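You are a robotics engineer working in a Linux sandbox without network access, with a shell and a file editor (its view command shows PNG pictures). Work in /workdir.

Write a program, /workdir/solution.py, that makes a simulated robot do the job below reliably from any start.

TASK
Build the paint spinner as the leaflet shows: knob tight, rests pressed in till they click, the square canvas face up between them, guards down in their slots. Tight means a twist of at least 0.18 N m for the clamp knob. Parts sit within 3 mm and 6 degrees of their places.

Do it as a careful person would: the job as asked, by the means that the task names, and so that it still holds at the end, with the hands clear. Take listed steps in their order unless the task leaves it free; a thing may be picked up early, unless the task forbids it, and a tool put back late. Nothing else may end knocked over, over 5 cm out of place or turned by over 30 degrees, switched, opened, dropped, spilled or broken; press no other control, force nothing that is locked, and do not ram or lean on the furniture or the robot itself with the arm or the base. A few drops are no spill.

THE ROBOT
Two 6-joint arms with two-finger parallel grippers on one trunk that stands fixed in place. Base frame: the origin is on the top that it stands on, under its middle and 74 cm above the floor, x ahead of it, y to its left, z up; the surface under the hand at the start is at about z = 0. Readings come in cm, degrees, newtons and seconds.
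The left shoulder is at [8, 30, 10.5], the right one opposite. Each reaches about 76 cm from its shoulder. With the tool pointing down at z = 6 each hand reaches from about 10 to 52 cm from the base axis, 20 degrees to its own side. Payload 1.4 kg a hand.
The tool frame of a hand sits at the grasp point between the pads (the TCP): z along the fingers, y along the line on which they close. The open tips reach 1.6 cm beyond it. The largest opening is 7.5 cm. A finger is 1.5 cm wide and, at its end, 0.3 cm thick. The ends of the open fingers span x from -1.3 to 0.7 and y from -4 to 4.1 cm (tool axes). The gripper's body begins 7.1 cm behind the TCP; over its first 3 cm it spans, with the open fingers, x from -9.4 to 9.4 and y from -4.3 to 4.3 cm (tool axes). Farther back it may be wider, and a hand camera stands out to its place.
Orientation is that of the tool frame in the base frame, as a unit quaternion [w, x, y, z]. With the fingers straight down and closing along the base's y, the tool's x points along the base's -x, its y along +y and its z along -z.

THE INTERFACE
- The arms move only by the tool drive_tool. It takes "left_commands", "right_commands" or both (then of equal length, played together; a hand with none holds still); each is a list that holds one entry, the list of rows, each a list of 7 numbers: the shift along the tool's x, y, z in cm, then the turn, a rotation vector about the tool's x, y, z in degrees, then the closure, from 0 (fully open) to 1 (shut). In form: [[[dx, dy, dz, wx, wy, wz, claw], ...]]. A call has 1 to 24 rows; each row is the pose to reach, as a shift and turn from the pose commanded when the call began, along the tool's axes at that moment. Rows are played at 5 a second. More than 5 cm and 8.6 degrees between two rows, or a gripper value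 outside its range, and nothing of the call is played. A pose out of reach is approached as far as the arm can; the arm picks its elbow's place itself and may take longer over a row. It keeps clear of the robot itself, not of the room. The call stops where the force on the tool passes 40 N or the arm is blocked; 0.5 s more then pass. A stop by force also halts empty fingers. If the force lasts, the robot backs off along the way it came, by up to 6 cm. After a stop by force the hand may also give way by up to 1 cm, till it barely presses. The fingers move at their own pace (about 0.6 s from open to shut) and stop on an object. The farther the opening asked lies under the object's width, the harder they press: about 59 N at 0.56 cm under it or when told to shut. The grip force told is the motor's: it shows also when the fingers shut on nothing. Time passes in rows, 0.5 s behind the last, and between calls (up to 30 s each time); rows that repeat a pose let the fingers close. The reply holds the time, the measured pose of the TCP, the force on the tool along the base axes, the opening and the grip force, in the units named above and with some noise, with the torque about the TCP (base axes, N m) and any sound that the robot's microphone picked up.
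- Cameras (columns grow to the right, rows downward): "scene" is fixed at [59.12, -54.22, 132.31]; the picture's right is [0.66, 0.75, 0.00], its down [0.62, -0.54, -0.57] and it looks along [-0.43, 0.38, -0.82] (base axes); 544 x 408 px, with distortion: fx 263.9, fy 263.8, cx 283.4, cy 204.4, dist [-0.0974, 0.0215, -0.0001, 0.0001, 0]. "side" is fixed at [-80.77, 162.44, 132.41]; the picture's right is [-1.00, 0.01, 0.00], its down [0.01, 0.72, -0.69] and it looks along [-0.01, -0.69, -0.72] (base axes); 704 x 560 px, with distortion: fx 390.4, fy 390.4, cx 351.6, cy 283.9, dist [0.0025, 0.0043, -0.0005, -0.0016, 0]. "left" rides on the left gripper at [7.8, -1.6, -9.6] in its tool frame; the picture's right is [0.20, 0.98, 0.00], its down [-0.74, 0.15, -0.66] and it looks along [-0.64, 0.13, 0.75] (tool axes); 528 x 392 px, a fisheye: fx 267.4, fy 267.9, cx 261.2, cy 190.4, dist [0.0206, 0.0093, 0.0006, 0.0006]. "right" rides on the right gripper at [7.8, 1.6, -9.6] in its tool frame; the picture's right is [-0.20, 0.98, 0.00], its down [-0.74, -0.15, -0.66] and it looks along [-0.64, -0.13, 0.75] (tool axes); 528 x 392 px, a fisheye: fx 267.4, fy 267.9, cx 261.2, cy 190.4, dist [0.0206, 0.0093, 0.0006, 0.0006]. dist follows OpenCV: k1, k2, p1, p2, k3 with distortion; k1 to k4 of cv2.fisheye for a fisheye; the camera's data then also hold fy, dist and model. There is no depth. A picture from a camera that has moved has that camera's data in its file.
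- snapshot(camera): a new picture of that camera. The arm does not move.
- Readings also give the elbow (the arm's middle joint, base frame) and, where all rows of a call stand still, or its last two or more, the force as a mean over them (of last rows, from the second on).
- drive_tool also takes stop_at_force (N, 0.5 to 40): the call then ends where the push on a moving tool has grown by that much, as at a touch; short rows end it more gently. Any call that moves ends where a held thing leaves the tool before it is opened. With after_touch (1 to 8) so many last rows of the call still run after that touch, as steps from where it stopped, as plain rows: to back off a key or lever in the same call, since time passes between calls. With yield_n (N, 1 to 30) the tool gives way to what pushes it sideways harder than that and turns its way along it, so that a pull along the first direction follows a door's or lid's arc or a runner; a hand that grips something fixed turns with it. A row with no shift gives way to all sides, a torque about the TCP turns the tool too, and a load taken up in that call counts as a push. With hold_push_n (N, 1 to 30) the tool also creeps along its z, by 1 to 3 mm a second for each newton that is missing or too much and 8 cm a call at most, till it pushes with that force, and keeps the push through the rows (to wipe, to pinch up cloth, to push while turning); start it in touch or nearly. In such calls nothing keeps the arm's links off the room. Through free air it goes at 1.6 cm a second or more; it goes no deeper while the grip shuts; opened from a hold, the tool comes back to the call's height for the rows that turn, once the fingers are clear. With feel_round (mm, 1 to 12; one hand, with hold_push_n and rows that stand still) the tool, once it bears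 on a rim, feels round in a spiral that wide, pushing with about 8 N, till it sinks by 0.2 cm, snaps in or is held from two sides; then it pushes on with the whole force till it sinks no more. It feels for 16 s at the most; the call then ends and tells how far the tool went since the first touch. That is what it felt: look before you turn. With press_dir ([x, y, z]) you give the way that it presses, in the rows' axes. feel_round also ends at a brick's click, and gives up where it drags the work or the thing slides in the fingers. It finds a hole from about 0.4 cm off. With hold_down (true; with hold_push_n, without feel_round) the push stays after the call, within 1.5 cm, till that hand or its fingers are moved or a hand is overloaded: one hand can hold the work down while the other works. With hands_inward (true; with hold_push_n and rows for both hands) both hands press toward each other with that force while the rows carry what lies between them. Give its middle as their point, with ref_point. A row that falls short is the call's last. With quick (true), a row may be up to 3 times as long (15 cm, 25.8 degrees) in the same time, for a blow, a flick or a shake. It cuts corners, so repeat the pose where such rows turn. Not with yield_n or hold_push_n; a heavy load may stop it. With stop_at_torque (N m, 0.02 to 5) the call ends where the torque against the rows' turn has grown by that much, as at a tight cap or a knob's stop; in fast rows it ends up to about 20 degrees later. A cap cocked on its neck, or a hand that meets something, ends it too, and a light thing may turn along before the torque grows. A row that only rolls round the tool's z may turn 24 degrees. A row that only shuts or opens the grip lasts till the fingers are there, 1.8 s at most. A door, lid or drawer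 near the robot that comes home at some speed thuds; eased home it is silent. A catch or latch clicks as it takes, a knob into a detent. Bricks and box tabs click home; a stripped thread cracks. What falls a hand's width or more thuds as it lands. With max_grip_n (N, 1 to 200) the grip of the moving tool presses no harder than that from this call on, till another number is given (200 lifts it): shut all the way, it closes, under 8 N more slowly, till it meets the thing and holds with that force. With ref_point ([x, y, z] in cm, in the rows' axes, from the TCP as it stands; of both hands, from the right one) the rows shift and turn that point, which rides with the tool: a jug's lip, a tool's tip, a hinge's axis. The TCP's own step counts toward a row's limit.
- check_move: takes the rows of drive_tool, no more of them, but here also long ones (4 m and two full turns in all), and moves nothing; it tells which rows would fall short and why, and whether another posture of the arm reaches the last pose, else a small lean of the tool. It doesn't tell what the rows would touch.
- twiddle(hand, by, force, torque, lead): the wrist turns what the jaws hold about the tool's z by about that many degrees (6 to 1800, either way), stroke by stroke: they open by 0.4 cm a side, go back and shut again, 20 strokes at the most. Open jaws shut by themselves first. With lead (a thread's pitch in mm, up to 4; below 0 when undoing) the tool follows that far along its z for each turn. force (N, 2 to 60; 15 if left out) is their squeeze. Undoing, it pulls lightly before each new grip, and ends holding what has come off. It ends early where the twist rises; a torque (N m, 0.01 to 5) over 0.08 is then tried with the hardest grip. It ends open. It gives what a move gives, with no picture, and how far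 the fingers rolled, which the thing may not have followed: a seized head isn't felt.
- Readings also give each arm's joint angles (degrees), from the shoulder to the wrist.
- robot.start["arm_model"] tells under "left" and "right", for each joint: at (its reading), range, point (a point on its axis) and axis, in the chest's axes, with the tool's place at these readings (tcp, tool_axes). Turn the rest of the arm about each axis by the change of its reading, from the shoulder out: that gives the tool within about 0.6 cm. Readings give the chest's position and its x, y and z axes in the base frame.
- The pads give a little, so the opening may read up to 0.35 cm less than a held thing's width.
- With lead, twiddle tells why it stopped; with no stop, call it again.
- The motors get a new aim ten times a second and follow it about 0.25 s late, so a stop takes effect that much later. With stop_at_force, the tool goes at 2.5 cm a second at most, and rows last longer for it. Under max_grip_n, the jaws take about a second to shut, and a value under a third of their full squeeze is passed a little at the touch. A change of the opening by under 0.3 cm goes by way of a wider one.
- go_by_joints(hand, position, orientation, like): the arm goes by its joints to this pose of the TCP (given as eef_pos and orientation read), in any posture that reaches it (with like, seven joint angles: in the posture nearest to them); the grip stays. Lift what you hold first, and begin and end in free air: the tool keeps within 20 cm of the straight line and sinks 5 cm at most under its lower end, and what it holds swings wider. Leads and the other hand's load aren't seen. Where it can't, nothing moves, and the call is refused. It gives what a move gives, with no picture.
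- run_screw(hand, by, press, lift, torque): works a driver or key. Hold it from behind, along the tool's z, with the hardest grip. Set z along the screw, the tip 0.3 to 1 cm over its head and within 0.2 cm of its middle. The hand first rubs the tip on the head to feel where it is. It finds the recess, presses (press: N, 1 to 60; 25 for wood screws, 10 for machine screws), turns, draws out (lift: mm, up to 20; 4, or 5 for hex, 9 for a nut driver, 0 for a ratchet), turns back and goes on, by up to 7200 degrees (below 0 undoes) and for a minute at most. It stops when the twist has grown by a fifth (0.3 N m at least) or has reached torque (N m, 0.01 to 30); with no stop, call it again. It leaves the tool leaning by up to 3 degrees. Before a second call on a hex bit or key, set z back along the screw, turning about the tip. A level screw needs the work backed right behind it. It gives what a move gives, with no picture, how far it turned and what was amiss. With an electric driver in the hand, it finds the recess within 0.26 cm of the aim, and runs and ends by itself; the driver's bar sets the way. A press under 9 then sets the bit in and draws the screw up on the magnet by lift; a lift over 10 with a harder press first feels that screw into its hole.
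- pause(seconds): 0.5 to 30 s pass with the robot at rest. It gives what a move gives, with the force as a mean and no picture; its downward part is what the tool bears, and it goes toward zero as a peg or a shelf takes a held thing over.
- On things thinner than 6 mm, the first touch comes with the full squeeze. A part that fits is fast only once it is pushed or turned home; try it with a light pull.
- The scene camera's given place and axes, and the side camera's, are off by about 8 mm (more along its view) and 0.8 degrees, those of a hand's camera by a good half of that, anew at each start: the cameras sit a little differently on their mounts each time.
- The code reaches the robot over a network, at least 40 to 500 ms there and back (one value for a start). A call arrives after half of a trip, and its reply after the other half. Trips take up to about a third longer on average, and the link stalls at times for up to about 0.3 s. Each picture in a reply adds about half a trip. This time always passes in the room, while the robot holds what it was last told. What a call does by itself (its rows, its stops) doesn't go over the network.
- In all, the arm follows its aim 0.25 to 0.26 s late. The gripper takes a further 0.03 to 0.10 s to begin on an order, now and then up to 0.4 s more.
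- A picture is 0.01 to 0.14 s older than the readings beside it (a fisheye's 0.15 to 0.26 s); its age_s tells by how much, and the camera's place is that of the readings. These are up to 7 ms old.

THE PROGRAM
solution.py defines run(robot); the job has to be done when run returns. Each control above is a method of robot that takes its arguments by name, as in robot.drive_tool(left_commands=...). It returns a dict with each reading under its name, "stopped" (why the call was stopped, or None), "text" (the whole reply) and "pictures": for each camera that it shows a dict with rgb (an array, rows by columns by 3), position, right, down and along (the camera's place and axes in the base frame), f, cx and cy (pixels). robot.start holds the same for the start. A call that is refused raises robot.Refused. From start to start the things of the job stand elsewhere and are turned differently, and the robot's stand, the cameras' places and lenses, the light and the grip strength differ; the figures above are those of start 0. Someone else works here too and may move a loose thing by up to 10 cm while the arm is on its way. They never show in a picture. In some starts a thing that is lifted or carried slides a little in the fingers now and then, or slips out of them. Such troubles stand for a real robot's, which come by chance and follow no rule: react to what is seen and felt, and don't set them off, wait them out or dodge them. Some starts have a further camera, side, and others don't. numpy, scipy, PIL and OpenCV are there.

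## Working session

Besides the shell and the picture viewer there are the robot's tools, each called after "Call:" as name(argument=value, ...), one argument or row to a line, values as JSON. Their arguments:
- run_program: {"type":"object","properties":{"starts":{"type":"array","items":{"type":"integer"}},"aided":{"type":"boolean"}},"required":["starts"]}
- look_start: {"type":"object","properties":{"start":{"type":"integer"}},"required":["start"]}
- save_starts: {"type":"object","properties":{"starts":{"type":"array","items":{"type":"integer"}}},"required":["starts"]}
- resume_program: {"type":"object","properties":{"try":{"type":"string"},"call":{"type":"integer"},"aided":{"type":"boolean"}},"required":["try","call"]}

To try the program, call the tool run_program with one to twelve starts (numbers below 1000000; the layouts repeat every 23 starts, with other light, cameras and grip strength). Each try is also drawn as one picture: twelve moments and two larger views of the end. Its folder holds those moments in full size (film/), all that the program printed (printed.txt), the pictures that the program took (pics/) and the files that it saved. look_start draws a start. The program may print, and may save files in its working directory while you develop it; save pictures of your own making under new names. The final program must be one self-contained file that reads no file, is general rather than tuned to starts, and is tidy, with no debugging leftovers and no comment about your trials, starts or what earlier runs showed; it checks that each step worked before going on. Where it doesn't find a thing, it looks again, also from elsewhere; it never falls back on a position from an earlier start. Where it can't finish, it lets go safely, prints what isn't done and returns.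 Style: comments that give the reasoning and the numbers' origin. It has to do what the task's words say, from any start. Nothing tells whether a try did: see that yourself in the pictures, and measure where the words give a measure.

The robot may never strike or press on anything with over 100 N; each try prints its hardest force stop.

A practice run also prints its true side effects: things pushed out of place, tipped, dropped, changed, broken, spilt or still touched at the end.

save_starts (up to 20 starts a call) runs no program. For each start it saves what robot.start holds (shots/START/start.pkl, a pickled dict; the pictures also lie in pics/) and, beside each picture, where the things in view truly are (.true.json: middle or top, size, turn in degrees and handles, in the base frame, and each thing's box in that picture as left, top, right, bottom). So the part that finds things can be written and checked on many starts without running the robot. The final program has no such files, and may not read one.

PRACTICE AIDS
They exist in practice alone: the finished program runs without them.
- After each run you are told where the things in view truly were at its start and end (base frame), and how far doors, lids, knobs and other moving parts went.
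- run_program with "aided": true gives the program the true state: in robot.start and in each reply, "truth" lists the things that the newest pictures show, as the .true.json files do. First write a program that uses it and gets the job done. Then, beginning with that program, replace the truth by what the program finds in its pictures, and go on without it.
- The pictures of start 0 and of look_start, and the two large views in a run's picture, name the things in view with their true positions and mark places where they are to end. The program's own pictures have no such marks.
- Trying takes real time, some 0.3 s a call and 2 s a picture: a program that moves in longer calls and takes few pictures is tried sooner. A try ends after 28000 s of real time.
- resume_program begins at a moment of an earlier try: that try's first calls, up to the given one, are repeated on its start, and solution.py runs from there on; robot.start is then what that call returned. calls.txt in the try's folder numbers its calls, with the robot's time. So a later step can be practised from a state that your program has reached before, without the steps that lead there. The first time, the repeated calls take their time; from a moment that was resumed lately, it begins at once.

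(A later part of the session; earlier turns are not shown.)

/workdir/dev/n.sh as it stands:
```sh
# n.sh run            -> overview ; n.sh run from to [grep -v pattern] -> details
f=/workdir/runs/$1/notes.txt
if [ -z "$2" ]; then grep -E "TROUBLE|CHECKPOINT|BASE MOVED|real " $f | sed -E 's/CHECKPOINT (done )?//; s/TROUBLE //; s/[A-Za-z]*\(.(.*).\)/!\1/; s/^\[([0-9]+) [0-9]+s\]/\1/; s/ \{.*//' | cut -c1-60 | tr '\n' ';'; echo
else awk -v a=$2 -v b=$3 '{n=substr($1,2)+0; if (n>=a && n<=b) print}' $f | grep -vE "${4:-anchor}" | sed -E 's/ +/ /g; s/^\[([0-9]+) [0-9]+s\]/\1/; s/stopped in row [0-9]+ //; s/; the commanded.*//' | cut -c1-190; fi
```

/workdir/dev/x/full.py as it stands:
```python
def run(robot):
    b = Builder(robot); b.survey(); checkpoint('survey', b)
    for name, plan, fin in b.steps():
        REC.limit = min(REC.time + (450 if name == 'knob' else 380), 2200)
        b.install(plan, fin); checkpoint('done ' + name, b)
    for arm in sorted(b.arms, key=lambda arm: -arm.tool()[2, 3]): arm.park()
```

Call:
run_program(
  starts=[69,70,71,75,76,78,79,80,82,87,88,91],
  aided=true,
)

```text
start 69: the program ran to its end; ended at 355 s after 139 calls; force stops 0; side effects: none; picture: runs/024_start69/film.png
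truly, at the start (base frame, cm): spinner base middle [38.9, -19.0, 3.8], turned -84.0 degrees; ball bearing middle [13.5, -26.5, 0.4], turned 88.0 degrees; ball bearing middle [50.5, -41.4, 0.4], turned -65.0 degrees; brass spacer middle [45.6, -53.3, 0.7], turned -131.0 degrees; spinner hub middle [20.3, -24.6, 3.1], turned 92.0 degrees; black spinner arm middle [18.3, 7.7, 0.6], turned -43.0 degrees; orange spinner arm middle [13.3, -46.8, 0.6], turned -100.0 degrees; square canvas middle [41.7, -43.0, 4.2], turned -90.0 degrees; splash guard middle [43.0, 12.8, 7.5], turned -26.0 degrees; splash guard middle [41.3, 9.2, 7.5], turned -26.0 degrees; splash guard middle [39.5, 5.6, 7.5], turned -26.0 degrees; splash guard middle [37.8, 2.0, 7.5], turned -26.0 degrees; clamp knob middle [31.3, -51.9, 2.2], turned -152.0 degrees; canvas rest middle [21.1, -45.7, 2.2], turned 86.0 degrees; canvas rest middle [26.9, -46.2, 2.2], turned 86.0 degrees; canvas rest middle [20.6, -51.5, 2.2], turned 86.0 degrees
truly, at the end (base frame, cm): spinner base middle [38.9, -19.0, 3.8], turned -84.0 degrees; ball bearing middle [36.8, -29.7, 1.7], turned 87.0 degrees; ball bearing middle [50.5, -41.4, 0.4], turned -65.0 degrees; brass spacer middle [45.6, -53.3, 0.7], turned -131.0 degrees; spinner hub middle [20.3, -24.6, 3.1], turned 92.0 degrees; black spinner arm middle [18.3, 7.7, 0.6], turned -43.0 degrees; orange spinner arm middle [13.3, -46.8, 0.6], turned -100.0 degrees; square canvas middle [41.7, -43.0, 4.2], turned -90.0 degrees; splash guard middle [43.0, 12.8, 7.5], turned -26.0 degrees; splash guard middle [41.3, 9.2, 7.5], turned -26.0 degrees; splash guard middle [39.5, 5.6, 7.5], turned -26.0 degrees; splash guard middle [37.8, 2.0, 7.5], turned -26.0 degrees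; clamp knob middle [31.3, -51.9, 2.2], turned -152.0 degrees; canvas rest middle [21.1, -45.7, 2.2], turned 86.0 degrees; canvas rest middle [26.9, -46.2, 2.2], turned 86.0 degrees; canvas rest middle [20.6, -51.5, 2.2], turned 86.0 degrees
<run_path>.Trouble: no hand can take the bearing

start 70: the program ran to its end; ended at 1680 s after 823 calls; force stops 0; side effects: none; picture: runs/024_start70/film.png
truly, at the start (base frame, cm): spinner base middle [34.5, -14.0, 3.8], turned -90.0 degrees; ball bearing middle [31.1, -38.3, 1.6], turned -1.0 degrees; ball bearing middle [21.5, -56.0, 0.4], turned 160.0 degrees; brass spacer middle [20.5, -22.7, 0.8], turned -91.0 degrees; spinner hub middle [29.7, -54.7, 3.1], turned -28.0 degrees; black spinner arm middle [11.3, -13.6, 0.6], turned 86.0 degrees; orange spinner arm middle [17.1, -18.8, 0.6], turned -90.0 degrees; square canvas middle [41.2, -37.2, 4.2], turned -89.0 degrees; splash guard middle [28.5, 15.9, 7.5], turned -10.0 degrees; splash guard middle [27.8, 12.0, 7.5], turned -10.0 degrees; splash guard middle [27.1, 8.1, 7.5], turned -10.0 degrees; splash guard middle [26.4, 4.1, 7.5], turned -10.0 degrees; clamp knob middle [31.4, -44.0, 2.2], turned 91.0 degrees; canvas rest middle [19.2, -38.3, 2.2], turned 91.0 degrees; canvas rest middle [25.0, -38.3, 2.2], turned 91.0 degrees; canvas rest middle [19.2, -44.1, 2.2], turned 91.0 degrees
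truly, at the end (base frame, cm): spinner base middle [34.5, -14.0, 3.8], turned -90.0 degrees; spinner hub middle [34.5, -14.1, 6.0], turned 124.0 degrees; black spinner arm middle [34.5, -14.0, 7.1], turned 128.0 degrees; orange spinner arm middle [34.5, -14.1, 7.1], turned 37.0 degrees; square canvas middle [34.5, -14.2, 10.3], turned -53.0 degrees; splash guard middle [22.9, -13.9, 7.8], turned -90.0 degrees; splash guard middle [34.5, -2.3, 7.8], turned 0.0 degrees; splash guard middle [46.3, -13.9, 7.8], turned -90.0 degrees; splash guard middle [34.6, -25.6, 7.8], turned 0.0 degrees; clamp knob middle [34.5, -14.1, 8.6], turned -115.0 degrees; canvas rest middle [30.2, -8.6, 8.8], turned 1.0 degrees; canvas rest middle [40.1, -9.9, 8.7], turned -129.0 degrees; canvas rest middle [29.0, -18.3, 8.8], turned -52.0 degrees; canvas rest middle [38.9, -19.5, 8.7], turned 20.0 degrees; short frame rail middle [24.8, 37.5, 0.6], turned 0.0 degrees; short frame rail middle [24.8, 32.1, 0.6], turned 0.0 degrees

start 71: the program ran to its end; ended at 299 s after 115 calls; force stops 0; side effects: none; picture: runs/024_start71/film.png
truly, at the start (base frame, cm): spinner base middle [35.8, -28.0, 3.8], turned -88.0 degrees; ball bearing middle [9.4, -42.3, 0.4], turned -39.0 degrees; ball bearing middle [13.2, -34.1, 0.4], turned 171.0 degrees; brass spacer middle [35.2, -52.9, 1.9], turned 37.0 degrees; spinner hub middle [45.9, -63.3, 3.1], turned -1.0 degrees; black spinner arm middle [17.3, -21.6, 0.6], turned 80.0 degrees; orange spinner arm middle [6.6, -59.6, 0.6], turned -68.0 degrees; square canvas middle [46.8, -53.5, 4.2], turned -90.0 degrees; splash guard middle [37.9, 4.4, 7.5], turned -17.0 degrees; splash guard middle [36.7, 0.5, 7.5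], turned -17.0 degrees; splash guard middle [35.5, -3.3, 7.5], turned -17.0 degrees; splash guard middle [34.3, -7.1, 7.5], turned -17.0 degrees; clamp knob middle [39.1, -60.5, 1.7], turned 128.0 degrees; canvas rest middle [23.1, -54.0, 2.2], turned 90.0 degrees; canvas rest middle [28.9, -54.0, 2.2], turned 90.0 degrees; canvas rest middle [23.1, -59.8, 2.2], turned 90.0 degrees
truly, at the end (base frame, cm): spinner base middle [35.8, -28.0, 3.8], turned -88.0 degrees; ball bearing middle [9.4, -42.3, 0.4], turned -39.0 degrees; ball bearing middle [11.2, -31.7, 0.4], turned -124.0 degrees; brass spacer middle [35.2, -52.9, 1.9], turned 37.0 degrees; spinner hub middle [45.9, -63.3, 3.1], turned -1.0 degrees; black spinner arm middle [17.3, -21.6, 0.6], turned 80.0 degrees; orange spinner arm middle [6.6, -59.6, 0.6], turned -68.0 degrees; square canvas middle [46.8, -53.5, 4.2], turned -90.0 degrees; splash guard middle [37.9, 4.4, 7.5], turned -17.0 degrees; splash guard middle [36.7, 0.5, 7.5], turned -17.0 degrees; splash guard middle [35.5, -3.3, 7.5], turned -17.0 degrees; splash guard middle [34.3, -7.1, 7.5], turned -17.0 degrees; clamp knob middle [39.1, -60.5, 1.7], turned 128.0 degrees; canvas rest middle [23.1, -54.0, 2.2], turned 90.0 degrees; canvas rest middle [28.9, -54.0, 2.2], turned 90.0 degrees; canvas rest middle [23.1, -59.8, 2.2], turned 90.0 degrees
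<run_path>.Trouble: no hand can take the bearing

start 75: the program ran to its end; ended at 1064 s after 479 calls; force stops 0; side effects: none; picture: runs/024_start75/film.png
truly, at the start (base frame, cm): spinner base middle [39.5, -3.9, 3.8], turned -92.0 degrees; ball bearing middle [16.8, -19.3, 0.4], turned 158.0 degrees; ball bearing middle [33.3, -44.9, 0.4], turned -82.0 degrees; brass spacer middle [16.7, 1.3, 0.7], turned 142.0 degrees; spinner hub middle [36.1, -24.9, 4.3], turned -121.0 degrees; black spinner arm middle [12.3, 10.2, 0.6], turned -70.0 degrees; orange spinner arm middle [12.2, -8.4, 0.6], turned -175.0 degrees; square canvas middle [46.8, -28.5, 4.2], turned -90.0 degrees; splash guard middle [35.7, 26.8, 7.5], turned 0.0 degrees; splash guard middle [35.8, 22.5, 7.5], turned 1.0 degrees; splash guard middle [35.8, 18.7, 7.5], turned 0.0 degrees; splash guard middle [35.8, 14.7, 7.5], turned 0.0 degrees; clamp knob middle [35.8, -35.6, 2.2], turned -45.0 degrees; canvas rest middle [22.4, -28.4, 2.2], turned 87.0 degrees; canvas rest middle [28.2, -28.8, 2.2], turned 87.0 degrees; canvas rest middle [22.1, -34.2, 2.2], turned 87.0 degrees
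truly, at the end (base frame, cm): spinner base middle [39.5, -3.9, 3.8], turned -92.0 degrees; ball bearing middle [39.5, -4.0, 2.9], turned 118.0 degrees; ball bearing middle [39.5, -3.9, 5.1], turned -32.0 degrees; spinner hub middle [39.5, -4.0, 6.0], turned -92.0 degrees; black spinner arm middle [39.5, -3.9, 7.1], turned -151.0 degrees; orange spinner arm middle [3.8, -4.8, 0.6], turned -176.0 degrees; square canvas middle [46.8, -28.5, 4.2], turned -90.0 degrees; splash guard middle [35.7, 26.8, 7.5], turned 0.0 degrees; splash guard middle [35.8, 22.5, 7.5], turned 1.0 degrees; splash guard middle [35.8, 18.7, 7.5], turned 0.0 degrees; splash guard middle [35.8, 14.7, 7.5], turned 0.0 degrees; clamp knob middle [35.8, -35.6, 2.2], turned -45.0 degrees; canvas rest middle [22.4, -28.4, 2.2], turned 86.0 degrees; canvas rest middle [28.2, -28.8, 2.2], turned 87.0 degrees; canvas rest middle [22.1, -34.2, 2.2], turned 86.0 degrees; canvas rest middle [27.9, -34.6, 2.2], turned 87.0 degrees
TimeoutError: dev time limit

start 76: the program ran to its end; ended at 276 s after 92 calls; force stops 0; side effects: none; picture: runs/024_start76/film.png
truly, at the start (base frame, cm): spinner base middle [39.6, -20.1, 3.8], turned -87.0 degrees; ball bearing middle [20.0, -15.6, 0.4], turned 5.0 degrees; ball bearing middle [22.0, -8.0, 0.4], turned -118.0 degrees; brass spacer middle [28.2, -41.2, 1.9], turned -172.0 degrees; spinner hub middle [12.5, -42.0, 3.1], turned 99.0 degrees; black spinner arm middle [22.2, 7.3, 0.6], turned 62.0 degrees; orange spinner arm middle [10.9, -12.7, 0.6], turned -118.0 degrees; square canvas middle [45.4, -48.7, 4.2], turned -103.0 degrees; splash guard middle [44.3, 14.6, 7.5], turned 1.0 degrees; splash guard middle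 [44.4, 10.6, 7.5], turned 1.0 degrees; splash guard middle [44.5, 6.6, 7.5], turned 1.0 degrees; splash guard middle [44.5, 2.6, 7.5], turned 1.0 degrees; clamp knob middle [33.6, -53.8, 2.2], turned 79.0 degrees; canvas rest middle [22.7, -45.8, 2.2], turned 79.0 degrees; canvas rest middle [28.4, -46.9, 2.2], turned 79.0 degrees; canvas rest middle [21.6, -51.5, 2.2], turned 79.0 degrees
truly, at the end (base frame, cm): spinner base middle [39.6, -20.1, 3.8], turned -87.0 degrees; ball bearing middle [20.0, -15.6, 0.4], turned 5.0 degrees; ball bearing middle [22.0, -8.0, 0.4], turned -118.0 degrees; brass spacer middle [28.2, -41.2, 1.9], turned -172.0 degrees; spinner hub middle [12.5, -42.0, 3.1], turned 99.0 degrees; black spinner arm middle [22.2, 7.3, 0.6], turned 62.0 degrees; orange spinner arm middle [10.9, -12.7, 0.6], turned -118.0 degrees; square canvas middle [45.4, -48.7, 4.2], turned -103.0 degrees; splash guard middle [44.3, 14.6, 7.5], turned 1.0 degrees; splash guard middle [44.4, 10.6, 7.5], turned 1.0 degrees; splash guard middle [44.5, 6.6, 7.5], turned 1.0 degrees; splash guard middle [44.5, 2.6, 7.5], turned 1.0 degrees; clamp knob middle [33.6, -53.8, 2.2], turned 79.0 degrees; canvas rest middle [22.7, -45.8, 2.2], turned 79.0 degrees; canvas rest middle [28.4, -46.9, 2.2], turned 79.0 degrees; canvas rest middle [21.6, -51.5, 2.2], turned 79.0 degrees
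<run_path>.Trouble: the left camera does not make out the base

start 78: the program ran to its end; ended at 875 s after 370 calls; force stops 0; side effects: none; picture: runs/024_start78/film.png
truly, at the start (base frame, cm): spinner base middle [39.0, 1.2, 3.8], turned -93.0 degrees; ball bearing middle [18.9, -39.7, 0.4], turned -168.0 degrees; ball bearing middle [19.5, 1.2, 0.4], turned 10.0 degrees; brass spacer middle [43.3, -34.1, 0.7], turned -20.0 degrees; spinner hub middle [35.6, -22.3, 4.3], turned 89.0 degrees; black spinner arm middle [15.1, 11.8, 0.6], turned -140.0 degrees; orange spinner arm middle [13.8, -15.3, 0.6], turned -111.0 degrees; square canvas middle [47.1, -22.8, 4.2], turned -91.0 degrees; splash guard middle [49.0, 34.0, 7.5], turned -22.0 degrees; splash guard middle [47.5, 30.3, 7.5], turned -22.0 degrees; splash guard middle [45.9, 26.6, 7.5], turned -22.0 degrees; splash guard middle [44.4, 22.9, 7.5], turned -22.0 degrees; clamp knob middle [40.3, -30.0, 1.6], turned -84.0 degrees; canvas rest middle [23.4, -23.0, 2.2], turned 89.0 degrees; canvas rest middle [29.2, -23.1, 2.2], turned 89.0 degrees; canvas rest middle [23.3, -28.8, 2.2], turned 89.0 degrees
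truly, at the end (base frame, cm): spinner base middle [39.0, 1.2, 3.8], turned -93.0 degrees; ball bearing middle [39.0, 1.2, 2.9], turned -2.0 degrees; spinner hub middle [39.0, 1.1, 6.0], turned 118.0 degrees; black spinner arm middle [39.0, 1.1, 7.1], turned -169.0 degrees; orange spinner arm middle [39.0, 1.1, 7.1], turned 101.0 degrees; square canvas middle [47.1, -22.8, 4.2], turned -91.0 degrees; splash guard middle [49.0, 34.0, 7.5], turned -22.0 degrees; splash guard middle [47.5, 30.3, 7.5], turned -22.0 degrees; splash guard middle [45.9, 26.6, 7.5], turned -22.0 degrees; splash guard middle [44.4, 22.9, 7.5], turned -22.0 degrees; clamp knob middle [40.3, -30.0, 1.6], turned -84.0 degrees; canvas rest middle [23.4, -23.0, 2.2], turned 89.0 degrees; canvas rest middle [29.2, -23.1, 2.2], turned 89.0 degrees; canvas rest middle [23.3, -28.8, 2.2], turned 89.0 degrees; canvas rest middle [29.1, -28.9, 2.2], turned 89.0 degrees; canvas block middle [47.1, -22.8, 2.4], turned 89.0 degrees
<run_path>.Trouble: no hand can take the knob

start 79: the program ran to its end; ended at 1414 s after 592 calls; force stops 0; side effects: none; picture: runs/024_start79/film.png
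truly, at the start (base frame, cm): spinner base middle [39.5, 1.0, 3.8], turned -90.0 degrees; ball bearing middle [20.1, -10.8, 0.4], turned -48.0 degrees; ball bearing middle [52.6, -31.6, 0.4], turned -8.0 degrees; brass spacer middle [21.0, 11.8, 0.7], turned -9.0 degrees; spinner hub middle [13.6, -16.4, 3.1], turned -81.0 degrees; black spinner arm middle [15.1, 12.2, 0.6], turned -82.0 degrees; orange spinner arm middle [21.9, 2.4, 0.6], turned -86.0 degrees; square canvas middle [47.1, -21.3, 4.2], turned -89.0 degrees; splash guard middle [42.0, 34.1, 7.5], turned 3.0 degrees; splash guard middle [42.2, 30.1, 7.5], turned 3.0 degrees; splash guard middle [42.4, 26.1, 7.5], turned 3.0 degrees; splash guard middle [42.6, 22.1, 7.5], turned 3.0 degrees; clamp knob middle [36.1, -30.5, 2.2], turned 102.0 degrees; canvas rest middle [23.0, -27.3, 2.2], turned 102.0 degrees; canvas rest middle [28.6, -26.1, 2.2], turned 102.0 degrees; canvas rest middle [24.1, -33.0, 2.2], turned 102.0 degrees
truly, at the end (base frame, cm): spinner base middle [39.5, 1.0, 3.8], turned -90.0 degrees; ball bearing middle [39.5, 1.0, 5.1], turned -133.0 degrees; ball bearing middle [39.5, 1.0, 2.9], turned 58.0 degrees; spinner hub middle [39.4, 1.0, 6.0], turned -72.0 degrees; black spinner arm middle [39.4, 0.9, 7.1], turned 161.0 degrees; orange spinner arm middle [39.4, 1.0, 7.1], turned -108.0 degrees; square canvas middle [46.9, -21.4, 4.2], turned -84.0 degrees; splash guard middle [42.0, 34.1, 7.5], turned 3.0 degrees; splash guard middle [42.2, 30.1, 7.5], turned 3.0 degrees; splash guard middle [42.4, 26.1, 7.5], turned 3.0 degrees; splash guard middle [42.6, 22.1, 7.5], turned 3.0 degrees; clamp knob middle [39.4, 1.0, 8.6], turned 104.0 degrees; canvas rest middle [23.0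, -27.3, 2.2], turned 102.0 degrees; canvas rest middle [28.6, -26.1, 2.2], turned 102.0 degrees; canvas rest middle [24.1, -33.0, 2.2], turned 102.0 degrees; canvas rest middle [29.8, -31.8, 2.2], turned 102.0 degrees
TimeoutError: dev time limit

start 80: the program ran to its end; ended at 1647 s after 779 calls; force stops 2, the hardest at 47 N; side effects: spin knob is still touched; picture: runs/024_start80/film.png
truly, at the start (base frame, cm): spinner base middle [38.5, -27.7, 3.8], turned -91.0 degrees; ball bearing middle [18.5, -21.8, 0.4], turned -26.0 degrees; ball bearing middle [11.5, -42.0, 0.4], turned 18.0 degrees; brass spacer middle [12.4, -54.8, 0.7], turned -157.0 degrees; spinner hub middle [34.4, -69.1, 3.1], turned 38.0 degrees; black spinner arm middle [22.2, -12.5, 0.6], turned -90.0 degrees; orange spinner arm middle [15.9, -23.1, 0.6], turned 108.0 degrees; square canvas middle [46.8, -53.5, 4.2], turned -90.0 degrees; splash guard middle [40.9, 3.9, 7.5], turned 12.0 degrees; splash guard middle [41.8, 0.0, 7.5], turned 12.0 degrees; splash guard middle [42.6, -3.9, 7.5], turned 12.0 degrees; splash guard middle [43.5, -7.8, 7.5], turned 12.0 degrees; clamp knob middle [37.0, -58.7, 2.2], turned 97.0 degrees; canvas rest middle [24.2, -54.5, 2.2], turned 97.0 degrees; canvas rest middle [30.0, -53.7, 2.2], turned 97.0 degrees; canvas rest middle [24.9, -60.2, 2.2], turned 97.0 degrees
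truly, at the end (base frame, cm): spinner base middle [38.5, -27.7, 3.8], turned -91.0 degrees; spinner hub middle [38.6, -27.7, 6.0], turned 28.0 degrees; black spinner arm middle [38.7, -27.7, 7.1], turned 135.0 degrees; orange spinner arm middle [38.7, -27.7, 7.7], turned -136.0 degrees; square canvas middle [46.8, -53.5, 4.2], turned -90.0 degrees; splash guard middle [40.9, 3.9, 7.5], turned 12.0 degrees; splash guard middle [41.8, 0.0, 7.5], turned 12.0 degrees; splash guard middle [42.6, -3.9, 7.5], turned 12.0 degrees; splash guard middle [43.5, -7.8, 7.5], turned 12.0 degrees; clamp knob middle [38.7, -27.8, 9.2], turned -155.0 degrees; canvas rest middle [24.2, -54.5, 2.2], turned 97.0 degrees; canvas rest middle [24.9, -60.2, 2.2], turned 97.0 degrees; guard stand middle [42.2, -2.0, 2.0], turned -78.0 degrees; paint spinner leaflet middle [64.7, -35.0, 13.3], turned -90.0 degrees; canvas block middle [46.8, -53.5, 2.4], turned 90.0 degrees; spinner parts board middle [30.3, -53.3, 0.6], turned -83.0 degrees
TimeoutError: dev time limit

start 82: the program ran to its end; ended at 1020 s after 410 calls; force stops 0; side effects: none; picture: runs/024_start82/film.png
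truly, at the start (base frame, cm): spinner base middle [39.5, -19.0, 3.8], turned -90.0 degrees; brass spacer middle [32.9, -36.6, 0.8], turned -73.0 degrees; spinner hub middle [24.4, -42.6, 4.3], turned 98.0 degrees; black spinner arm middle [13.0, -11.4, 0.6], turned 179.0 degrees; orange spinner arm middle [18.9, -24.4, 0.6], turned -95.0 degrees; square canvas middle [45.2, -44.7, 4.2], turned -71.0 degrees; splash guard middle [28.8, 11.4, 7.5], turned -8.0 degrees; splash guard middle [28.3, 7.4, 7.5], turned -8.0 degrees; splash guard middle [27.8, 3.5, 7.5], turned -8.0 degrees; splash guard middle [27.3, -0.5, 7.5], turned -8.0 degrees; clamp knob middle [33.4, -53.0, 2.2], turned 171.0 degrees; canvas rest middle [19.9, -49.1, 2.2], turned 106.0 degrees; canvas rest middle [25.5, -47.4, 2.2], turned 106.0 degrees; canvas rest middle [21.6, -54.6, 2.2], turned 106.0 degrees; canvas rest middle [27.2, -53.0, 2.2], turned 106.0 degrees; short divider middle [41.5, 28.8, 0.5], turned -90.0 degrees
truly, at the end (base frame, cm): spinner base middle [39.5, -19.0, 3.8], turned -90.0 degrees; ball bearing middle [39.5, -19.0, 2.9], turned 61.0 degrees; ball bearing middle [16.5, -32.5, 1.2], turned -82.0 degrees; brass spacer middle [39.5, -19.0, 4.0], turned -96.0 degrees; spinner hub middle [24.4, -42.6, 4.3], turned 98.0 degrees; black spinner arm middle [13.0, -11.4, 0.6], turned 179.0 degrees; orange spinner arm middle [18.9, -24.4, 0.6], turned -95.0 degrees; square canvas middle [45.2, -44.7, 4.2], turned -71.0 degrees; splash guard middle [28.8, 11.4, 7.5], turned -8.0 degrees; splash guard middle [28.3, 7.4, 7.5], turned -8.0 degrees; splash guard middle [27.8, 3.5, 7.5], turned -8.0 degrees; splash guard middle [27.3, -0.5, 7.5], turned -8.0 degrees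; clamp knob middle [33.4, -53.0, 2.2], turned 171.0 degrees; canvas rest middle [19.9, -49.1, 2.2], turned 106.0 degrees; canvas rest middle [21.6, -54.6, 2.2], turned 106.0 degrees; canvas rest middle [27.2, -53.0, 2.2], turned 106.0 degrees
TimeoutError: dev time limit

start 87: the program ran to its end; ended at 1100 s after 511 calls; force stops 0; side effects: none; picture: runs/024_start87/film.png
truly, at the start (base frame, cm): spinner base middle [39.5, -14.0, 3.8], turned -90.0 degrees; ball bearing middle [21.4, -22.6, 1.6], turned -175.0 degrees; ball bearing middle [12.1, -16.3, 0.4], turned -4.0 degrees; brass spacer middle [38.3, -50.1, 0.7], turned 59.0 degrees; spinner hub middle [18.9, -16.2, 3.1], turned 13.0 degrees; black spinner arm middle [19.5, 9.4, 0.6], turned 90.0 degrees; orange spinner arm middle [22.2, -17.9, 0.6], turned -92.0 degrees; square canvas middle [41.1, -36.6, 4.2], turned -90.0 degrees; splash guard middle [37.3, 19.7, 7.5], turned 11.0 degrees; splash guard middle [38.1, 15.7, 7.5], turned 11.0 degrees; splash guard middle [38.9, 11.8, 7.5], turned 11.0 degrees; splash guard middle [39.6, 7.9, 7.5], turned 11.0 degrees; canvas rest middle [16.2, -39.5, 2.2], turned 85.0 degrees; canvas rest middle [22.0, -39.9, 2.2], turned 85.0 degrees; canvas rest middle [15.7, -45.2, 2.2], turned 85.0 degrees; canvas rest middle [21.5, -45.7, 2.2], turned 85.0 degrees
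truly, at the end (base frame, cm): spinner base middle [39.5, -14.0, 3.8], turned -90.0 degrees; ball bearing middle [39.5, -14.0, 5.1], turned -135.0 degrees; ball bearing middle [39.5, -14.0, 2.9], turned -15.0 degrees; spinner hub middle [39.6, -14.0, 6.0], turned -18.0 degrees; black spinner arm middle [39.5, -14.1, 7.1], turned -15.0 degrees; orange spinner arm middle [39.5, -14.1, 7.1], turned -104.0 degrees; square canvas middle [41.1, -36.6, 4.2], turned -90.0 degrees; splash guard middle [37.3, 19.7, 7.5], turned 11.0 degrees; splash guard middle [38.1, 15.7, 7.5], turned 11.0 degrees; splash guard middle [38.9, 11.8, 7.5], turned 11.0 degrees; splash guard middle [39.6, 7.9, 7.5], turned 11.0 degrees; clamp knob middle [39.6, -14.0, 8.6], turned -4.0 degrees; canvas rest middle [16.2, -39.5, 2.2], turned 85.0 degrees; canvas rest middle [22.0, -39.9, 2.2], turned 85.0 degrees; canvas rest middle [15.7, -45.2, 2.2], turned 85.0 degrees; canvas rest middle [21.5, -45.7, 2.2], turned 85.0 degrees
TimeoutError: dev time limit

start 88: the program ran to its end; ended at 1658 s after 738 calls; force stops 0; side effects: none; picture: runs/024_start88/film.png
truly, at the start (base frame, cm): spinner base middle [37.4, -12.7, 3.8], turned -90.0 degrees; ball bearing middle [14.4, -51.9, 0.4], turned 149.0 degrees; ball bearing middle [30.5, -57.2, 0.4], turned -34.0 degrees; brass spacer middle [37.8, -48.9, 0.7], turned -172.0 degrees; spinner hub middle [14.2, -28.1, 3.1], turned 176.0 degrees; black spinner arm middle [18.9, 9.1, 0.6], turned -50.0 degrees; orange spinner arm middle [9.6, -15.2, 0.6], turned -162.0 degrees; square canvas middle [46.6, -39.4, 4.2], turned -94.0 degrees; splash guard middle [47.6, 18.9, 7.5], turned 9.0 degrees; splash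 guard middle [48.3, 14.9, 7.5], turned 9.0 degrees; splash guard middle [48.9, 11.0, 7.5], turned 9.0 degrees; splash guard middle [49.5, 7.0, 7.5], turned 9.0 degrees; clamp knob middle [36.2, -41.9, 2.2], turned 169.0 degrees; canvas rest middle [22.0, -38.1, 2.2], turned 91.0 degrees; canvas rest middle [27.8, -37.9, 2.2], turned 91.0 degrees; canvas rest middle [22.1, -43.9, 2.2], turned 91.0 degrees
truly, at the end (base frame, cm): spinner base middle [37.4, -12.7, 3.8], turned -90.0 degrees; ball bearing middle [37.4, -12.7, 2.9], turned 28.0 degrees; spinner hub middle [37.5, -12.6, 6.0], turned 140.0 degrees; black spinner arm middle [37.4, -12.6, 7.1], turned 98.0 degrees; orange spinner arm middle [37.4, -12.6, 7.1], turned 7.0 degrees; square canvas middle [46.6, -39.4, 4.2], turned -94.0 degrees; splash guard middle [47.6, 18.9, 7.5], turned 9.0 degrees; splash guard middle [48.3, 14.9, 7.5], turned 9.0 degrees; splash guard middle [48.9, 11.0, 7.5], turned 9.0 degrees; splash guard middle [49.5, 7.0, 7.5], turned 9.0 degrees; clamp knob middle [37.5, -12.6, 8.6], turned 59.0 degrees; canvas rest middle [38.4, -19.5, 8.7], turned 20.0 degrees; canvas rest middle [30.5, -13.4, 8.7], turned 10.0 degrees; canvas rest middle [44.3, -11.7, 8.7], turned -140.0 degrees; canvas rest middle [36.4, -5.6, 8.7], turned -86.0 degrees; spinner parts board middle [28.2, -37.7, 0.6], turned -88.0 degrees
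TimeoutError: dev time limit

start 91: the program ran to its end; ended at 870 s after 329 calls; force stops 0; side effects: none; picture: runs/024_start91/film.png
truly, at the start (base frame, cm): spinner base middle [38.0, -8.7, 3.8], turned -90.0 degrees; ball bearing middle [27.0, -47.3, 0.4], turned 120.0 degrees; ball bearing middle [21.6, -6.3, 0.4], turned -18.0 degrees; spinner hub middle [16.0, -17.3, 3.1], turned 114.0 degrees; black spinner arm middle [20.9, 6.0, 0.6], turned -94.0 degrees; orange spinner arm middle [11.8, 4.8, 0.6], turned -107.0 degrees; square canvas middle [40.8, -32.1, 4.2], turned -79.0 degrees; splash guard middle [40.6, 22.4, 7.5], turned -25.0 degrees; splash guard middle [38.9, 18.5, 7.5], turned -25.0 degrees; splash guard middle [37.2, 15.2, 7.5], turned -25.0 degrees; splash guard middle [35.5, 11.5, 7.5], turned -25.0 degrees; clamp knob middle [39.3, -40.7, 1.0], turned 110.0 degrees; canvas rest middle [18.9, -34.3, 2.2], turned 97.0 degrees; canvas rest middle [24.7, -33.6, 2.2], turned 97.0 degrees; canvas rest middle [19.6, -40.1, 2.2], turned 97.0 degrees; canvas rest middle [25.4, -39.4, 2.2], turned 97.0 degrees
truly, at the end (base frame, cm): spinner base middle [38.0, -8.7, 3.8], turned -90.0 degrees; ball bearing middle [38.0, -8.8, 5.1], turned -163.0 degrees; ball bearing middle [38.0, -8.7, 2.9], turned 13.0 degrees; brass spacer middle [38.0, -8.7, 4.0], turned 20.0 degrees; spinner hub middle [34.7, -9.3, 3.2], turned -176.0 degrees; black spinner arm middle [18.4, 0.6, 0.6], turned -93.0 degrees; orange spinner arm middle [11.8, 4.8, 0.6], turned -107.0 degrees; square canvas middle [40.8, -32.1, 4.2], turned -79.0 degrees; splash guard middle [40.6, 22.4, 7.5], turned -25.0 degrees; splash guard middle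 [38.9, 18.5, 7.5], turned -25.0 degrees; splash guard middle [37.2, 15.2, 7.5], turned -25.0 degrees; splash guard middle [35.5, 11.5, 7.5], turned -25.0 degrees; clamp knob middle [39.3, -40.7, 1.0], turned 110.0 degrees; canvas rest middle [18.9, -34.3, 2.2], turned 97.0 degrees; canvas rest middle [24.7, -33.6, 2.2], turned 97.0 degrees; canvas rest middle [19.6, -40.1, 2.2], turned 97.0 degrees
TimeoutError: dev time limit
```

```bash
cd /workdir; for s in 69 70 71 75 76 78 79 80 82 87 88 91; do echo -n "$s: "; sh dev/n.sh 024_start$s; done
```

```text
69: 93 survey;104 !stopped in row 4 (right hand): the held thing left the ;128 !the fingers shut to 0.0 cm on the bearing;139 !no hand can take the bearing;139 !no hand can take the bearing;139 !no hand can take the bearing;139 real 727 cpu 156;
70: 96 survey;128 lower bearing;215 spacer;240 upper bearing;272 hub;309 black arm;345 orange arm;426 knob;463 rest 1;501 rest 2;554 rest 3;607 rest 4;646 canvas;684 guard 1;719 guard 2;781 guard 3;819 guard 4;823 real 2185 cpu 192;
71: 94 survey;107 !the fingers shut to 0.0 cm on the bearing;115 !no hand can take the bearing;115 !no hand can take the bearing;115 !no hand can take the bearing;115 real 686 cpu 159;
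75: 94 survey;120 !stopped in row 10 (right hand): the held thing left the;163 lower bearing;200 spacer;236 upper bearing;266 hub;316 black arm;318 !the orange arm is no longer where it was;450 !no orange arm is to be seen;479 real 1268 cpu 173;
76: 92 real 412 cpu 55;
78: 93 survey;127 lower bearing;167 spacer;183 !stopped in row 10 (right hand): the held thing left the;228 upper bearing;268 hub;328 black arm;362 orange arm;370 !no hand can take the knob;370 !no hand can take the knob;370 !no hand can take the knob;370 real 1355 cpu 301;
79: 93 survey;103 !stopped in row 9 (right hand): the held thing left the ;153 lower bearing;204 spacer;254 upper bearing;287 hub;367 black arm;401 orange arm;592 real 1740 cpu 137;
80: 94 survey;98 !stopped in row 8 (right hand): the force on the tool pas;112 !stopped in row 9 (right hand): the force on the tool pa;128 !the fingers shut to 0.0 cm on the bearing;179 lower bearing;214 spacer;252 upper bearing;284 hub;413 black arm;415 !the orange arm is no longer where it was;478 orange arm;779 real 2248 cpu 216;
82: 92 survey;123 lower bearing;258 spacer;351 !no bearing is to be seen;410 real 1216 cpu 235;
87: 92 survey;126 lower bearing;162 spacer;192 upper bearing;217 hub;274 black arm;308 orange arm;511 real 1409 cpu 117;
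88: 91 survey;131 lower bearing;161 spacer;200 upper bearing;238 hub;275 black arm;311 orange arm;411 knob;437 !stopped in row 13 (right hand): the held thing left the;490 rest 1;533 rest 2;581 rest 3;678 !the rest does not click;738 real 2165 cpu 133;
91: 91 survey;124 lower bearing;153 spacer;186 upper bearing;193 !stopped in row 10 (right hand): the held thing left the;328 !no hub is to be seen;329 real 996 cpu 141;
```

View /workdir/runs/024_start70/film.png

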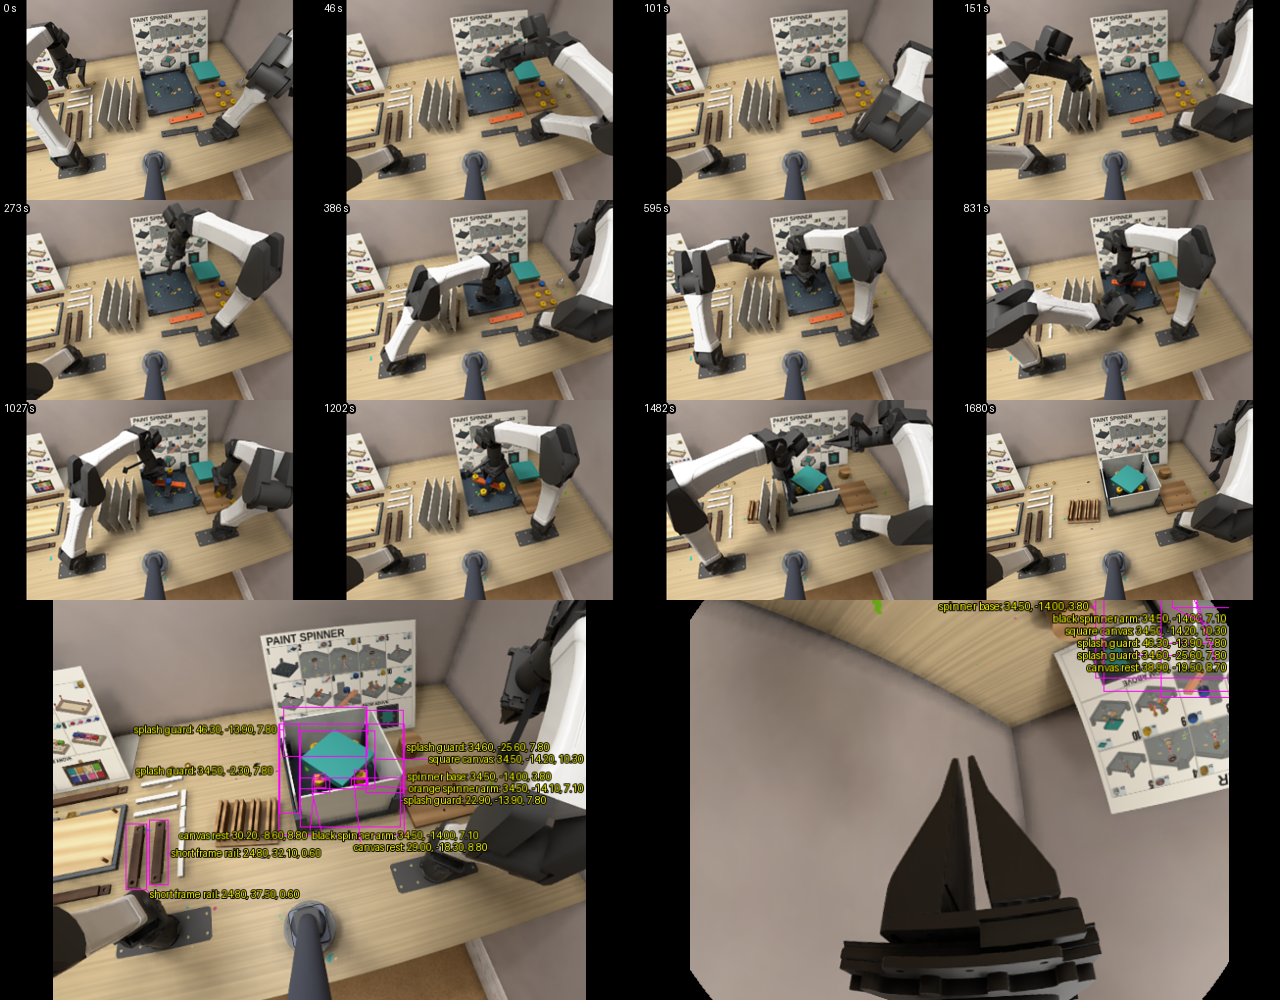

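```bash
cd /workdir && sh dev/n.sh 024_start69 93 139; echo; sh dev/n.sh 024_start71 94 115; echo; sh dev/n.sh 024_start80 94 160; echo; sh dev/n.sh 024_start91 186 260
```

```text
93 measure guard 101 0.66 [-0.2 0.09 0.03 -0.07 -0.35 0.04]
93 measure guard 100 0.58 [-0.35 0.07 0.02 0.02 -0.25 -0.3 ]
93 measure guard 102 0.62 [-0.63 -0.04 0.03 -0.06 0.49 -0.49]
93 measure guard 103 0.52 [ 0.04 0.13 0.02 0.22 -0.45 -0.05]
93 canvas 0.74* 0.18 0.17 0.12
93 board 0.67* 0.15 0.23 0.04
93 orange arm 0.90*
93 black arm 0.69* 0.26 0.36 0.12
93 hub 0.91*
93 rest 0.89* 0.89* 0.88* 0.87*
93 knob 0.79*
93 bearing 0.89* 0.15 0.78* 0.32 -0.05
93 spacer 0.82*
93 CHECKPOINT survey
93 == bearing 123 right 8.77 [-0.59 0.1 -0.8 ] [-0.06 -0.19 1.97] 3.7 (0.00 0.00 2.50 t0.0 y-90.0)
96 sight bearing 1.0 [-0.02 -0.05 0.03]
99 sight bearing 0.98 [0.01 0.04 0. ]
100 gripped 2.48 [ 0.12 0. -0. -0. -0.02 0. ]
104 stopped: (right hand): the held thing left the tool
104 TROUBLE Lost('(right hand): the held thing left the tool
116 hub 0.99*
116 rest 0.92*
116 bearing 0.96*
116 == bearing 131 right 9.54 [ 0.1 -0.24 -0.96] [-0.23 0.4 2.02] 3.2 (0.00 0.00 2.50 t0.0 y15.0)
119 sight bearing 0.87 [-0.01 0.19 -0.07]
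123 sight bearing 0.88 [ 0.36 0.04 -0.03]
127 sight bearing 0.91 [ 0.03 0.07 -0.06]
128 TROUBLE Lost('the fingers shut to 0.0 cm on the bearing')
139 board 0.10 0.00 0.05 0.00
139 hub 0.96*
139 rest 0.85*
139 bearing 0.98*
139 TROUBLE Trouble('no hand can take the bearing')
139 TROUBLE Trouble('no hand can take the bearing')
139 TROUBLE Trouble('no hand can take the bearing')
139 Traceback (most recent call last):
139 real 727 cpu 156 {'drive_tool': 287, 'snapshot': 83}

94 measure guard 101 0.65 [ 0.41 -0.08 0.03 -0.36 -0.6 -0.03]
94 measure guard 102 0.63 [ 0.68 0.1 0.01 0.7 -1.05 0.09]
94 measure guard 103 0.61 [ 0.97 -0.45 -0.05 -1.48 -2.21 0.89]
94 measure guard 100 0.34 [-0.56 0.11 -0.04 0.63 0.83 -1.36]
94 canvas 0.71* 0.13 0.12 0.14
94 board 0.53* 0.05 0.23 0.22
94 orange arm 0.87*
94 black arm 0.61* 0.29 0.19 0.28
94 hub 0.87*
94 rest 0.82* 0.88* 0.84* 0.81*
94 knob 0.98*
94 bearing 0.76* 0.74* 0.42 0.46 0.07
94 spacer 0.47 0.66* 0.55 0.58 0.57 0.56 0.37 0.13 0.29 0.50
94 CHECKPOINT survey
101 inspect bearing 123 0.82 [ 12.14 -33.93 0.41] 0.01
101 == bearing 123 right 9.67 [-0.41 -0.22 -0.89] [0.14 0.43 2.11] 3.2 (0.00 0.00 2.50 t0.0 y75.0)
103 sight bearing 0.76 [ 0.12 -0.19 0.27]
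106 sight bearing 0.71 [0.08 0.03 0.14]
107 TROUBLE Lost('the fingers shut to 0.0 cm on the bearing')
115 bearing 0.86* 0.96*
115 TROUBLE Trouble('no hand can take the bearing')
115 TROUBLE Trouble('no hand can take the bearing')
115 TROUBLE Trouble('no hand can take the bearing')
115 Traceback (most recent call last):
115 real 686 cpu 159 {'drive_tool': 231, 'snapshot': 69}

94 measure guard 103 0.53 [ 0.33 -0.52 0.04 -2.06 0.07 0.14]
94 measure guard 102 0.49 [ 2.88 -0.69 0.01 -3.64 0.47 0.44]
94 measure guard 100 0.63 [0.48 0.2 0.01 0.86 0.02 0.2 ]
94 measure guard 101 0.67 [-0.06 0.11 -0.03 0.34 0.48 0.94]
94 canvas 0.83*
94 board 0.40* 0.15 0.03 0.19
94 orange arm 0.91*
94 black arm 0.73* 0.22 0.22 0.21
94 hub 0.86*
94 rest 0.85* 0.85* 0.73* 0.78* 0.46 0.17 0.12
94 knob 0.91*
94 bearing 0.84* 0.19 0.68* 0.56 0.19
94 spacer 0.58 0.72 0.81*
94 CHECKPOINT survey
94 == bearing 123 right 1.78 [ 0.21 0. -0.98] [-0.31 0. 1.82] 3.7 (-0.00 0.00 2.50 t0.0 y0.0)
97 sight bearing 0.75 [0.01 0.15 0.01]
98 stopped: (right hand): the force on the tool passed its limit at 47 N (the readings are from after the stop)
98 TROUBLE Trouble('(right hand): the force on the tool passed its limit at 47 N (the readings are from after the stop)
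108 inspect bearing 123 0.73 [ 18.29 -21.88 0.41] 0.0
108 == bearing 123 right 8.1 [ 0.21 0. -0.98] [-0.31 0. 1.82] 3.7 (-0.00 0.00 2.50 t0.0 y0.0)
111 sight bearing 0.79 [ 0.21 -0.06 0.03]
112 stopped: (right hand): the force on the tool passed its limit at 47 N (the readings are from after the stop)
112 TROUBLE Trouble('(right hand): the force on the tool passed its limit at 47 N (the readings are from after the stop)
122 inspect bearing 123 0.76 [ 18.32 -21.91 0.41] 0.0
122 == bearing 123 right 8.81 [ 0.21 0.24 -0.95] [-0.31 -0.41 2.05] 3.7 (-0.00 0.00 2.50 t0.0 y0.0)
124 sight bearing 0.81 [-0.18 0.02 0.18]
127 sight bearing 0.79 [ 0.1 -0.05 -0. ]
128 TROUBLE Lost('the fingers shut to 0.0 cm on the bearing')
137 guard 0.92* 0.88*
143 measure guard 102 0.53 [-2.59 0.04 0.07 1.41 -0.54 -0.08]
143 measure guard 101 0.62 [-0.12 0.14 0.02 2.07 -0.38 -0.61]
143 measure guard 131 0.52 [-0.43 -0.23 0.05 -0.24 0.13 0.01]
143 measure guard 132 0.59 [-0.57 -0.21 0.03 0.05 0.18 0.05]
143 orange arm 0.19 0.08 0.08 0.06
143 black arm 0.72* 0.21 0.26 0.15
143 bearing 0.96*
143 == bearing 141 right 0.36 [ 0.21 0. -0.98] [-0.31 0. 1.82] 4.8 (-0.00 0.00 2.50 t0.0 y0.0)
146 sight bearing 0.68 [ 0.1 -0.06 0.04]
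150 sight bearing 0.58 [ 0.06 -0. -0. ]
151 gripped 2.4 [ 0.02 -0. -0.07 0. 0.03 0. ]
158 held bearing 0.68 [ 0.06 0.01 0.1 0.13 -0.5 0. ] (0.12 -0.08 8.08 t1.2 y0.1) | bea 0.0,0.0 z8.1 y45 t1

186 confirm bearing 129 0.62 (0.01 -0.04 4.70 t0.4 y45.0) | bea 0.0,-0.1 z4.7 y-163 t0 | bea 0.0,0.0 z2.5 y13 t0
186 CHECKPOINT done upper bearing
186 == hub 120 right 0.03 [ 0.1 0. -0.99] [-0.45 0. 3.35] 6.2 (0.00 0.00 2.85 t0.0 y45.0)
188 sight hub 0.57 [ 0.15 0.27 -0.03]
190 sight hub 0.56 [-0.11 -0.06 0.16]
191 gripped 3.93 [-0.04 -0. 0.16 0. -0.01 0. ]
193 stopped: (right hand): the held thing left the tool
193 TROUBLE Lost('(right hand): the held thing left the tool
210 guard 0.18 0.19 0.17 0.23 0.17
210 black arm 0.29 0.25 0.20 0.08
210 hub 0.18 0.36* 0.11 0.04
210 rest 0.78 0.86*
221 inspect hub 144 0.34 [35.15 -7.65 2.69] 98.56
221 hub 0.13 0.04 0.15 0.09
221 hub 0.13 0.04 0.15 0.09
```

```bash
cd /workdir && cat dev/tr.py; python3 - <<'E'
import pickle,glob,numpy as np
np.set_printoptions(precision=1,suppress=True,linewidth=170)
for f in sorted(glob.glob('runs/02[234]_*/log.pkl')):
    L=pickle.load(open(f,'rb'))
    for i,(n,k,r) in enumerate(L):
        if 'left the tool' in (r.get('stopped') or ''):
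            h=[x for x in k if 'commands' in x][0][:-9]; R=np.array(k[h+'_commands'][0])
            j=i-1
            while L[j][2].get(h+'_gripper_force',50)>5: j-=1
            g=L[j+1][2]; p=L[i-1][2]
            print(f[5:16],i,h[0],r['stopped'][11:17],len(R),'since grip',round(r['time']-g['time'],1),'calls',i-j-1,'grip at',np.array(g[h+'_eef_pos']),'now',np.array(r[h+'_eef_pos']),'w',g[h+'_grip_width'],p.get(h+'_grip_width'),'F',g[h+'_gripper_force'])
E
```

```text
# tr.py run name [from to]: changes of a thing's true place
import pickle,sys,numpy as np
L=pickle.load(open('/workdir/runs/%s/log.pkl'%sys.argv[1],'rb')); a,b=map(int,sys.argv[3:5]) if len(sys.argv)>3 else (0,9999); old=[]
for i,(n,k,r) in enumerate(L):
    if not a<=i<=b: continue
    for t in r.get('truth') or []:
        if sys.argv[2] in t['name'] and not any(np.linalg.norm(np.subtract(t['centre'],c))<.35 and abs(t['tilt']-d)<5 for c,d in old[-6:]):
            old.append((t['centre'],t['tilt'])); print(i,t['centre'],t['yaw'],t['tilt'],'L',r.get('left_grip_width'),'R',r.get('right_grip_width'),r.get('right_eef_pos'))Traceback (most recent call last):
  File "<stdin>", line 11, in <module>
KeyError: 'time'
```

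```bash
cd /workdir && python3 - <<'E'
import pickle,glob,numpy as np
np.set_printoptions(precision=1,suppress=True,linewidth=170)
for f in sorted(glob.glob('runs/02[234]_*/log.pkl')):
    L=[x for x in pickle.load(open(f,'rb')) if x[0]!='snapshot']
    for i,(n,k,r) in enumerate(L):
        if 'left the tool' in (r.get('stopped') or ''):
            h=[x for x in k if 'commands' in x][0][:-9]; R=np.array(k[h+'_commands'][0])
            j=i-1
            while L[j][2].get(h+'_gripper_force',50)>5: j-=1
            g=L[j+1][2]; p=L[i-1][2]
            print(f[5:16],i,h[0],r['stopped'][11:17],len(R),'dt',round(r['time']-g['time'],1),'calls',i-j-1,'grip at',np.array(g[h+'_eef_pos']),'now',np.array(r[h+'_eef_pos']),'w',g[h+'_grip_width'],p.get(h+'_grip_width'),'F',g[h+'_gripper_force'], [l for l in r['text'].split('\n') if 'heard' in l])
E
for a in "69 bearing 93 139" "71 bearing 93 139" "80 bearing 93 139" "91 hub 186 230"; do set -- $a; echo $a; python3 dev/tr.py 024_start$1 $2 $3 $4; done
```

```text
022_start30 65 r row 12 18 dt 5.0 calls 2 grip at [ 19.7 -15.7   1.7] now [ 38.  -19.7  17.4] w 2.42 2.42 F 53.5 []
023_start51 146 r row 7  7 dt 2.6 calls 1 grip at [14.2 20.7  3.3] now [14.1 20.5  6.2] w 2.5 2.5 F 46.9 []
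023_start53 99 l row 10 10 dt 2.7 calls 1 grip at [42.4 13.9 14.2] now [42.4 13.9 19.1] w 0.35 0.35 F 53.4 []
024_start69 67 l row 4  20 dt 0.0 calls 0 grip at [26.5 38.3 29.4] now [26.5 38.3 29.4] w 0.49 0.49 F 0.1 []
024_start75 77 r row 10 18 dt 4.6 calls 2 grip at [ 16.8 -17.1   2.2] now [23.5 -3.8 16.8] w 2.42 2.42 F 45.1 []
024_start78 119 r row 10 20 dt 5.1 calls 2 grip at [ 18.7 -39.    1.6] now [ 32.5 -32.6  10.6] w 2.48 2.48 F 48.1 []
024_start79 65 r row 9  17 dt 4.8 calls 2 grip at [ 20.6 -12.    1.8] now [24.4 -0.4 15.9] w 2.48 2.48 F 45.6 []
024_start88 310 r row 13 17 dt 5.4 calls 2 grip at [ 21.7 -37.9   3.1] now [ 40.5 -24.7  13.3] w 2.66 2.66 F 47.4 []
024_start91 123 r row 10 13 dt 4.9 calls 2 grip at [ 16.4 -18.6   3.2] now [ 32.1 -10.5  11.7] w 3.93 3.93 F 55.0 []
69 bearing 93 139
93 [13.5, -26.5, 0.4] 88.0 0 L None R None None
93 [50.5, -41.4, 0.4] -65.0 0 L None R None None
101 [13.6, -26.4, 3.2] 90.0 3 L 0.49 R 2.48 [15.02, -26.95, 5.94]
102 [27.8, -13.6, 22.6] -29.0 43 L 0.49 R 2.48 [27.01, -14.43, 23.14]
103 [38.9, -18.8, 8.5] -82.0 3 L 0.49 R 2.46 [38.82, -18.49, 9.5]
104 [35.3, -29.5, 1.7] 107.0 0 L 0.49 R 0.0 [38.75, -18.46, 9.47]
121 [35.7, -29.5, 1.7] 106.0 0 L 0.49 R 3.17 [35.55, -29.96, 3.38]
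128 [37.0, -29.7, 1.7] 90.0 1 L 0.49 R 0.0 [35.28, -29.94, 3.43]
128 [50.5, -41.4, 0.4] -65.0 0 L 0.49 R 0.0 [35.28, -29.94, 3.43]
129 [37.3, -29.6, 1.9] 91.0 10 L 0.49 R 1.0 [35.02, -30.01, 3.31]
71 bearing 93 139
93 [9.4, -42.3, 0.4] -39.0 0 L 0.55 R 0.42 [36.49, -9.64, 24.18]
93 [13.2, -34.1, 0.4] 171.0 0 L 0.55 R 0.42 [36.49, -9.64, 24.18]
107 [11.2, -31.7, 0.4] -124.0 0 L 0.55 R 0.0 [13.13, -34.43, 2.14]
80 bearing 93 139
93 [18.5, -21.8, 0.4] -26.0 0 L 0.54 R 0.48 [44.15, -20.07, 23.55]
93 [11.5, -42.0, 0.4] 18.0 0 L 0.54 R 0.48 [44.15, -20.07, 23.55]
128 [22.4, -29.3, 0.4] 7.0 0 L 0.54 R 0.0 [18.93, -22.11, 1.95]
91 hub 186 230
186 [16.0, -17.3, 3.1] 114.0 0 L None R None None
192 [16.0, -17.2, 6.1] 113.0 0 L 0.54 R 3.93 [16.32, -18.42, 6.24]
193 [34.0, -9.4, 3.2] -177.0 122 L 0.54 R 0.0 [32.13, -10.48, 11.71]
194 [34.7, -9.3, 3.2] -176.0 122 L 0.54 R 0.99 [32.05, -10.44, 11.63]
```

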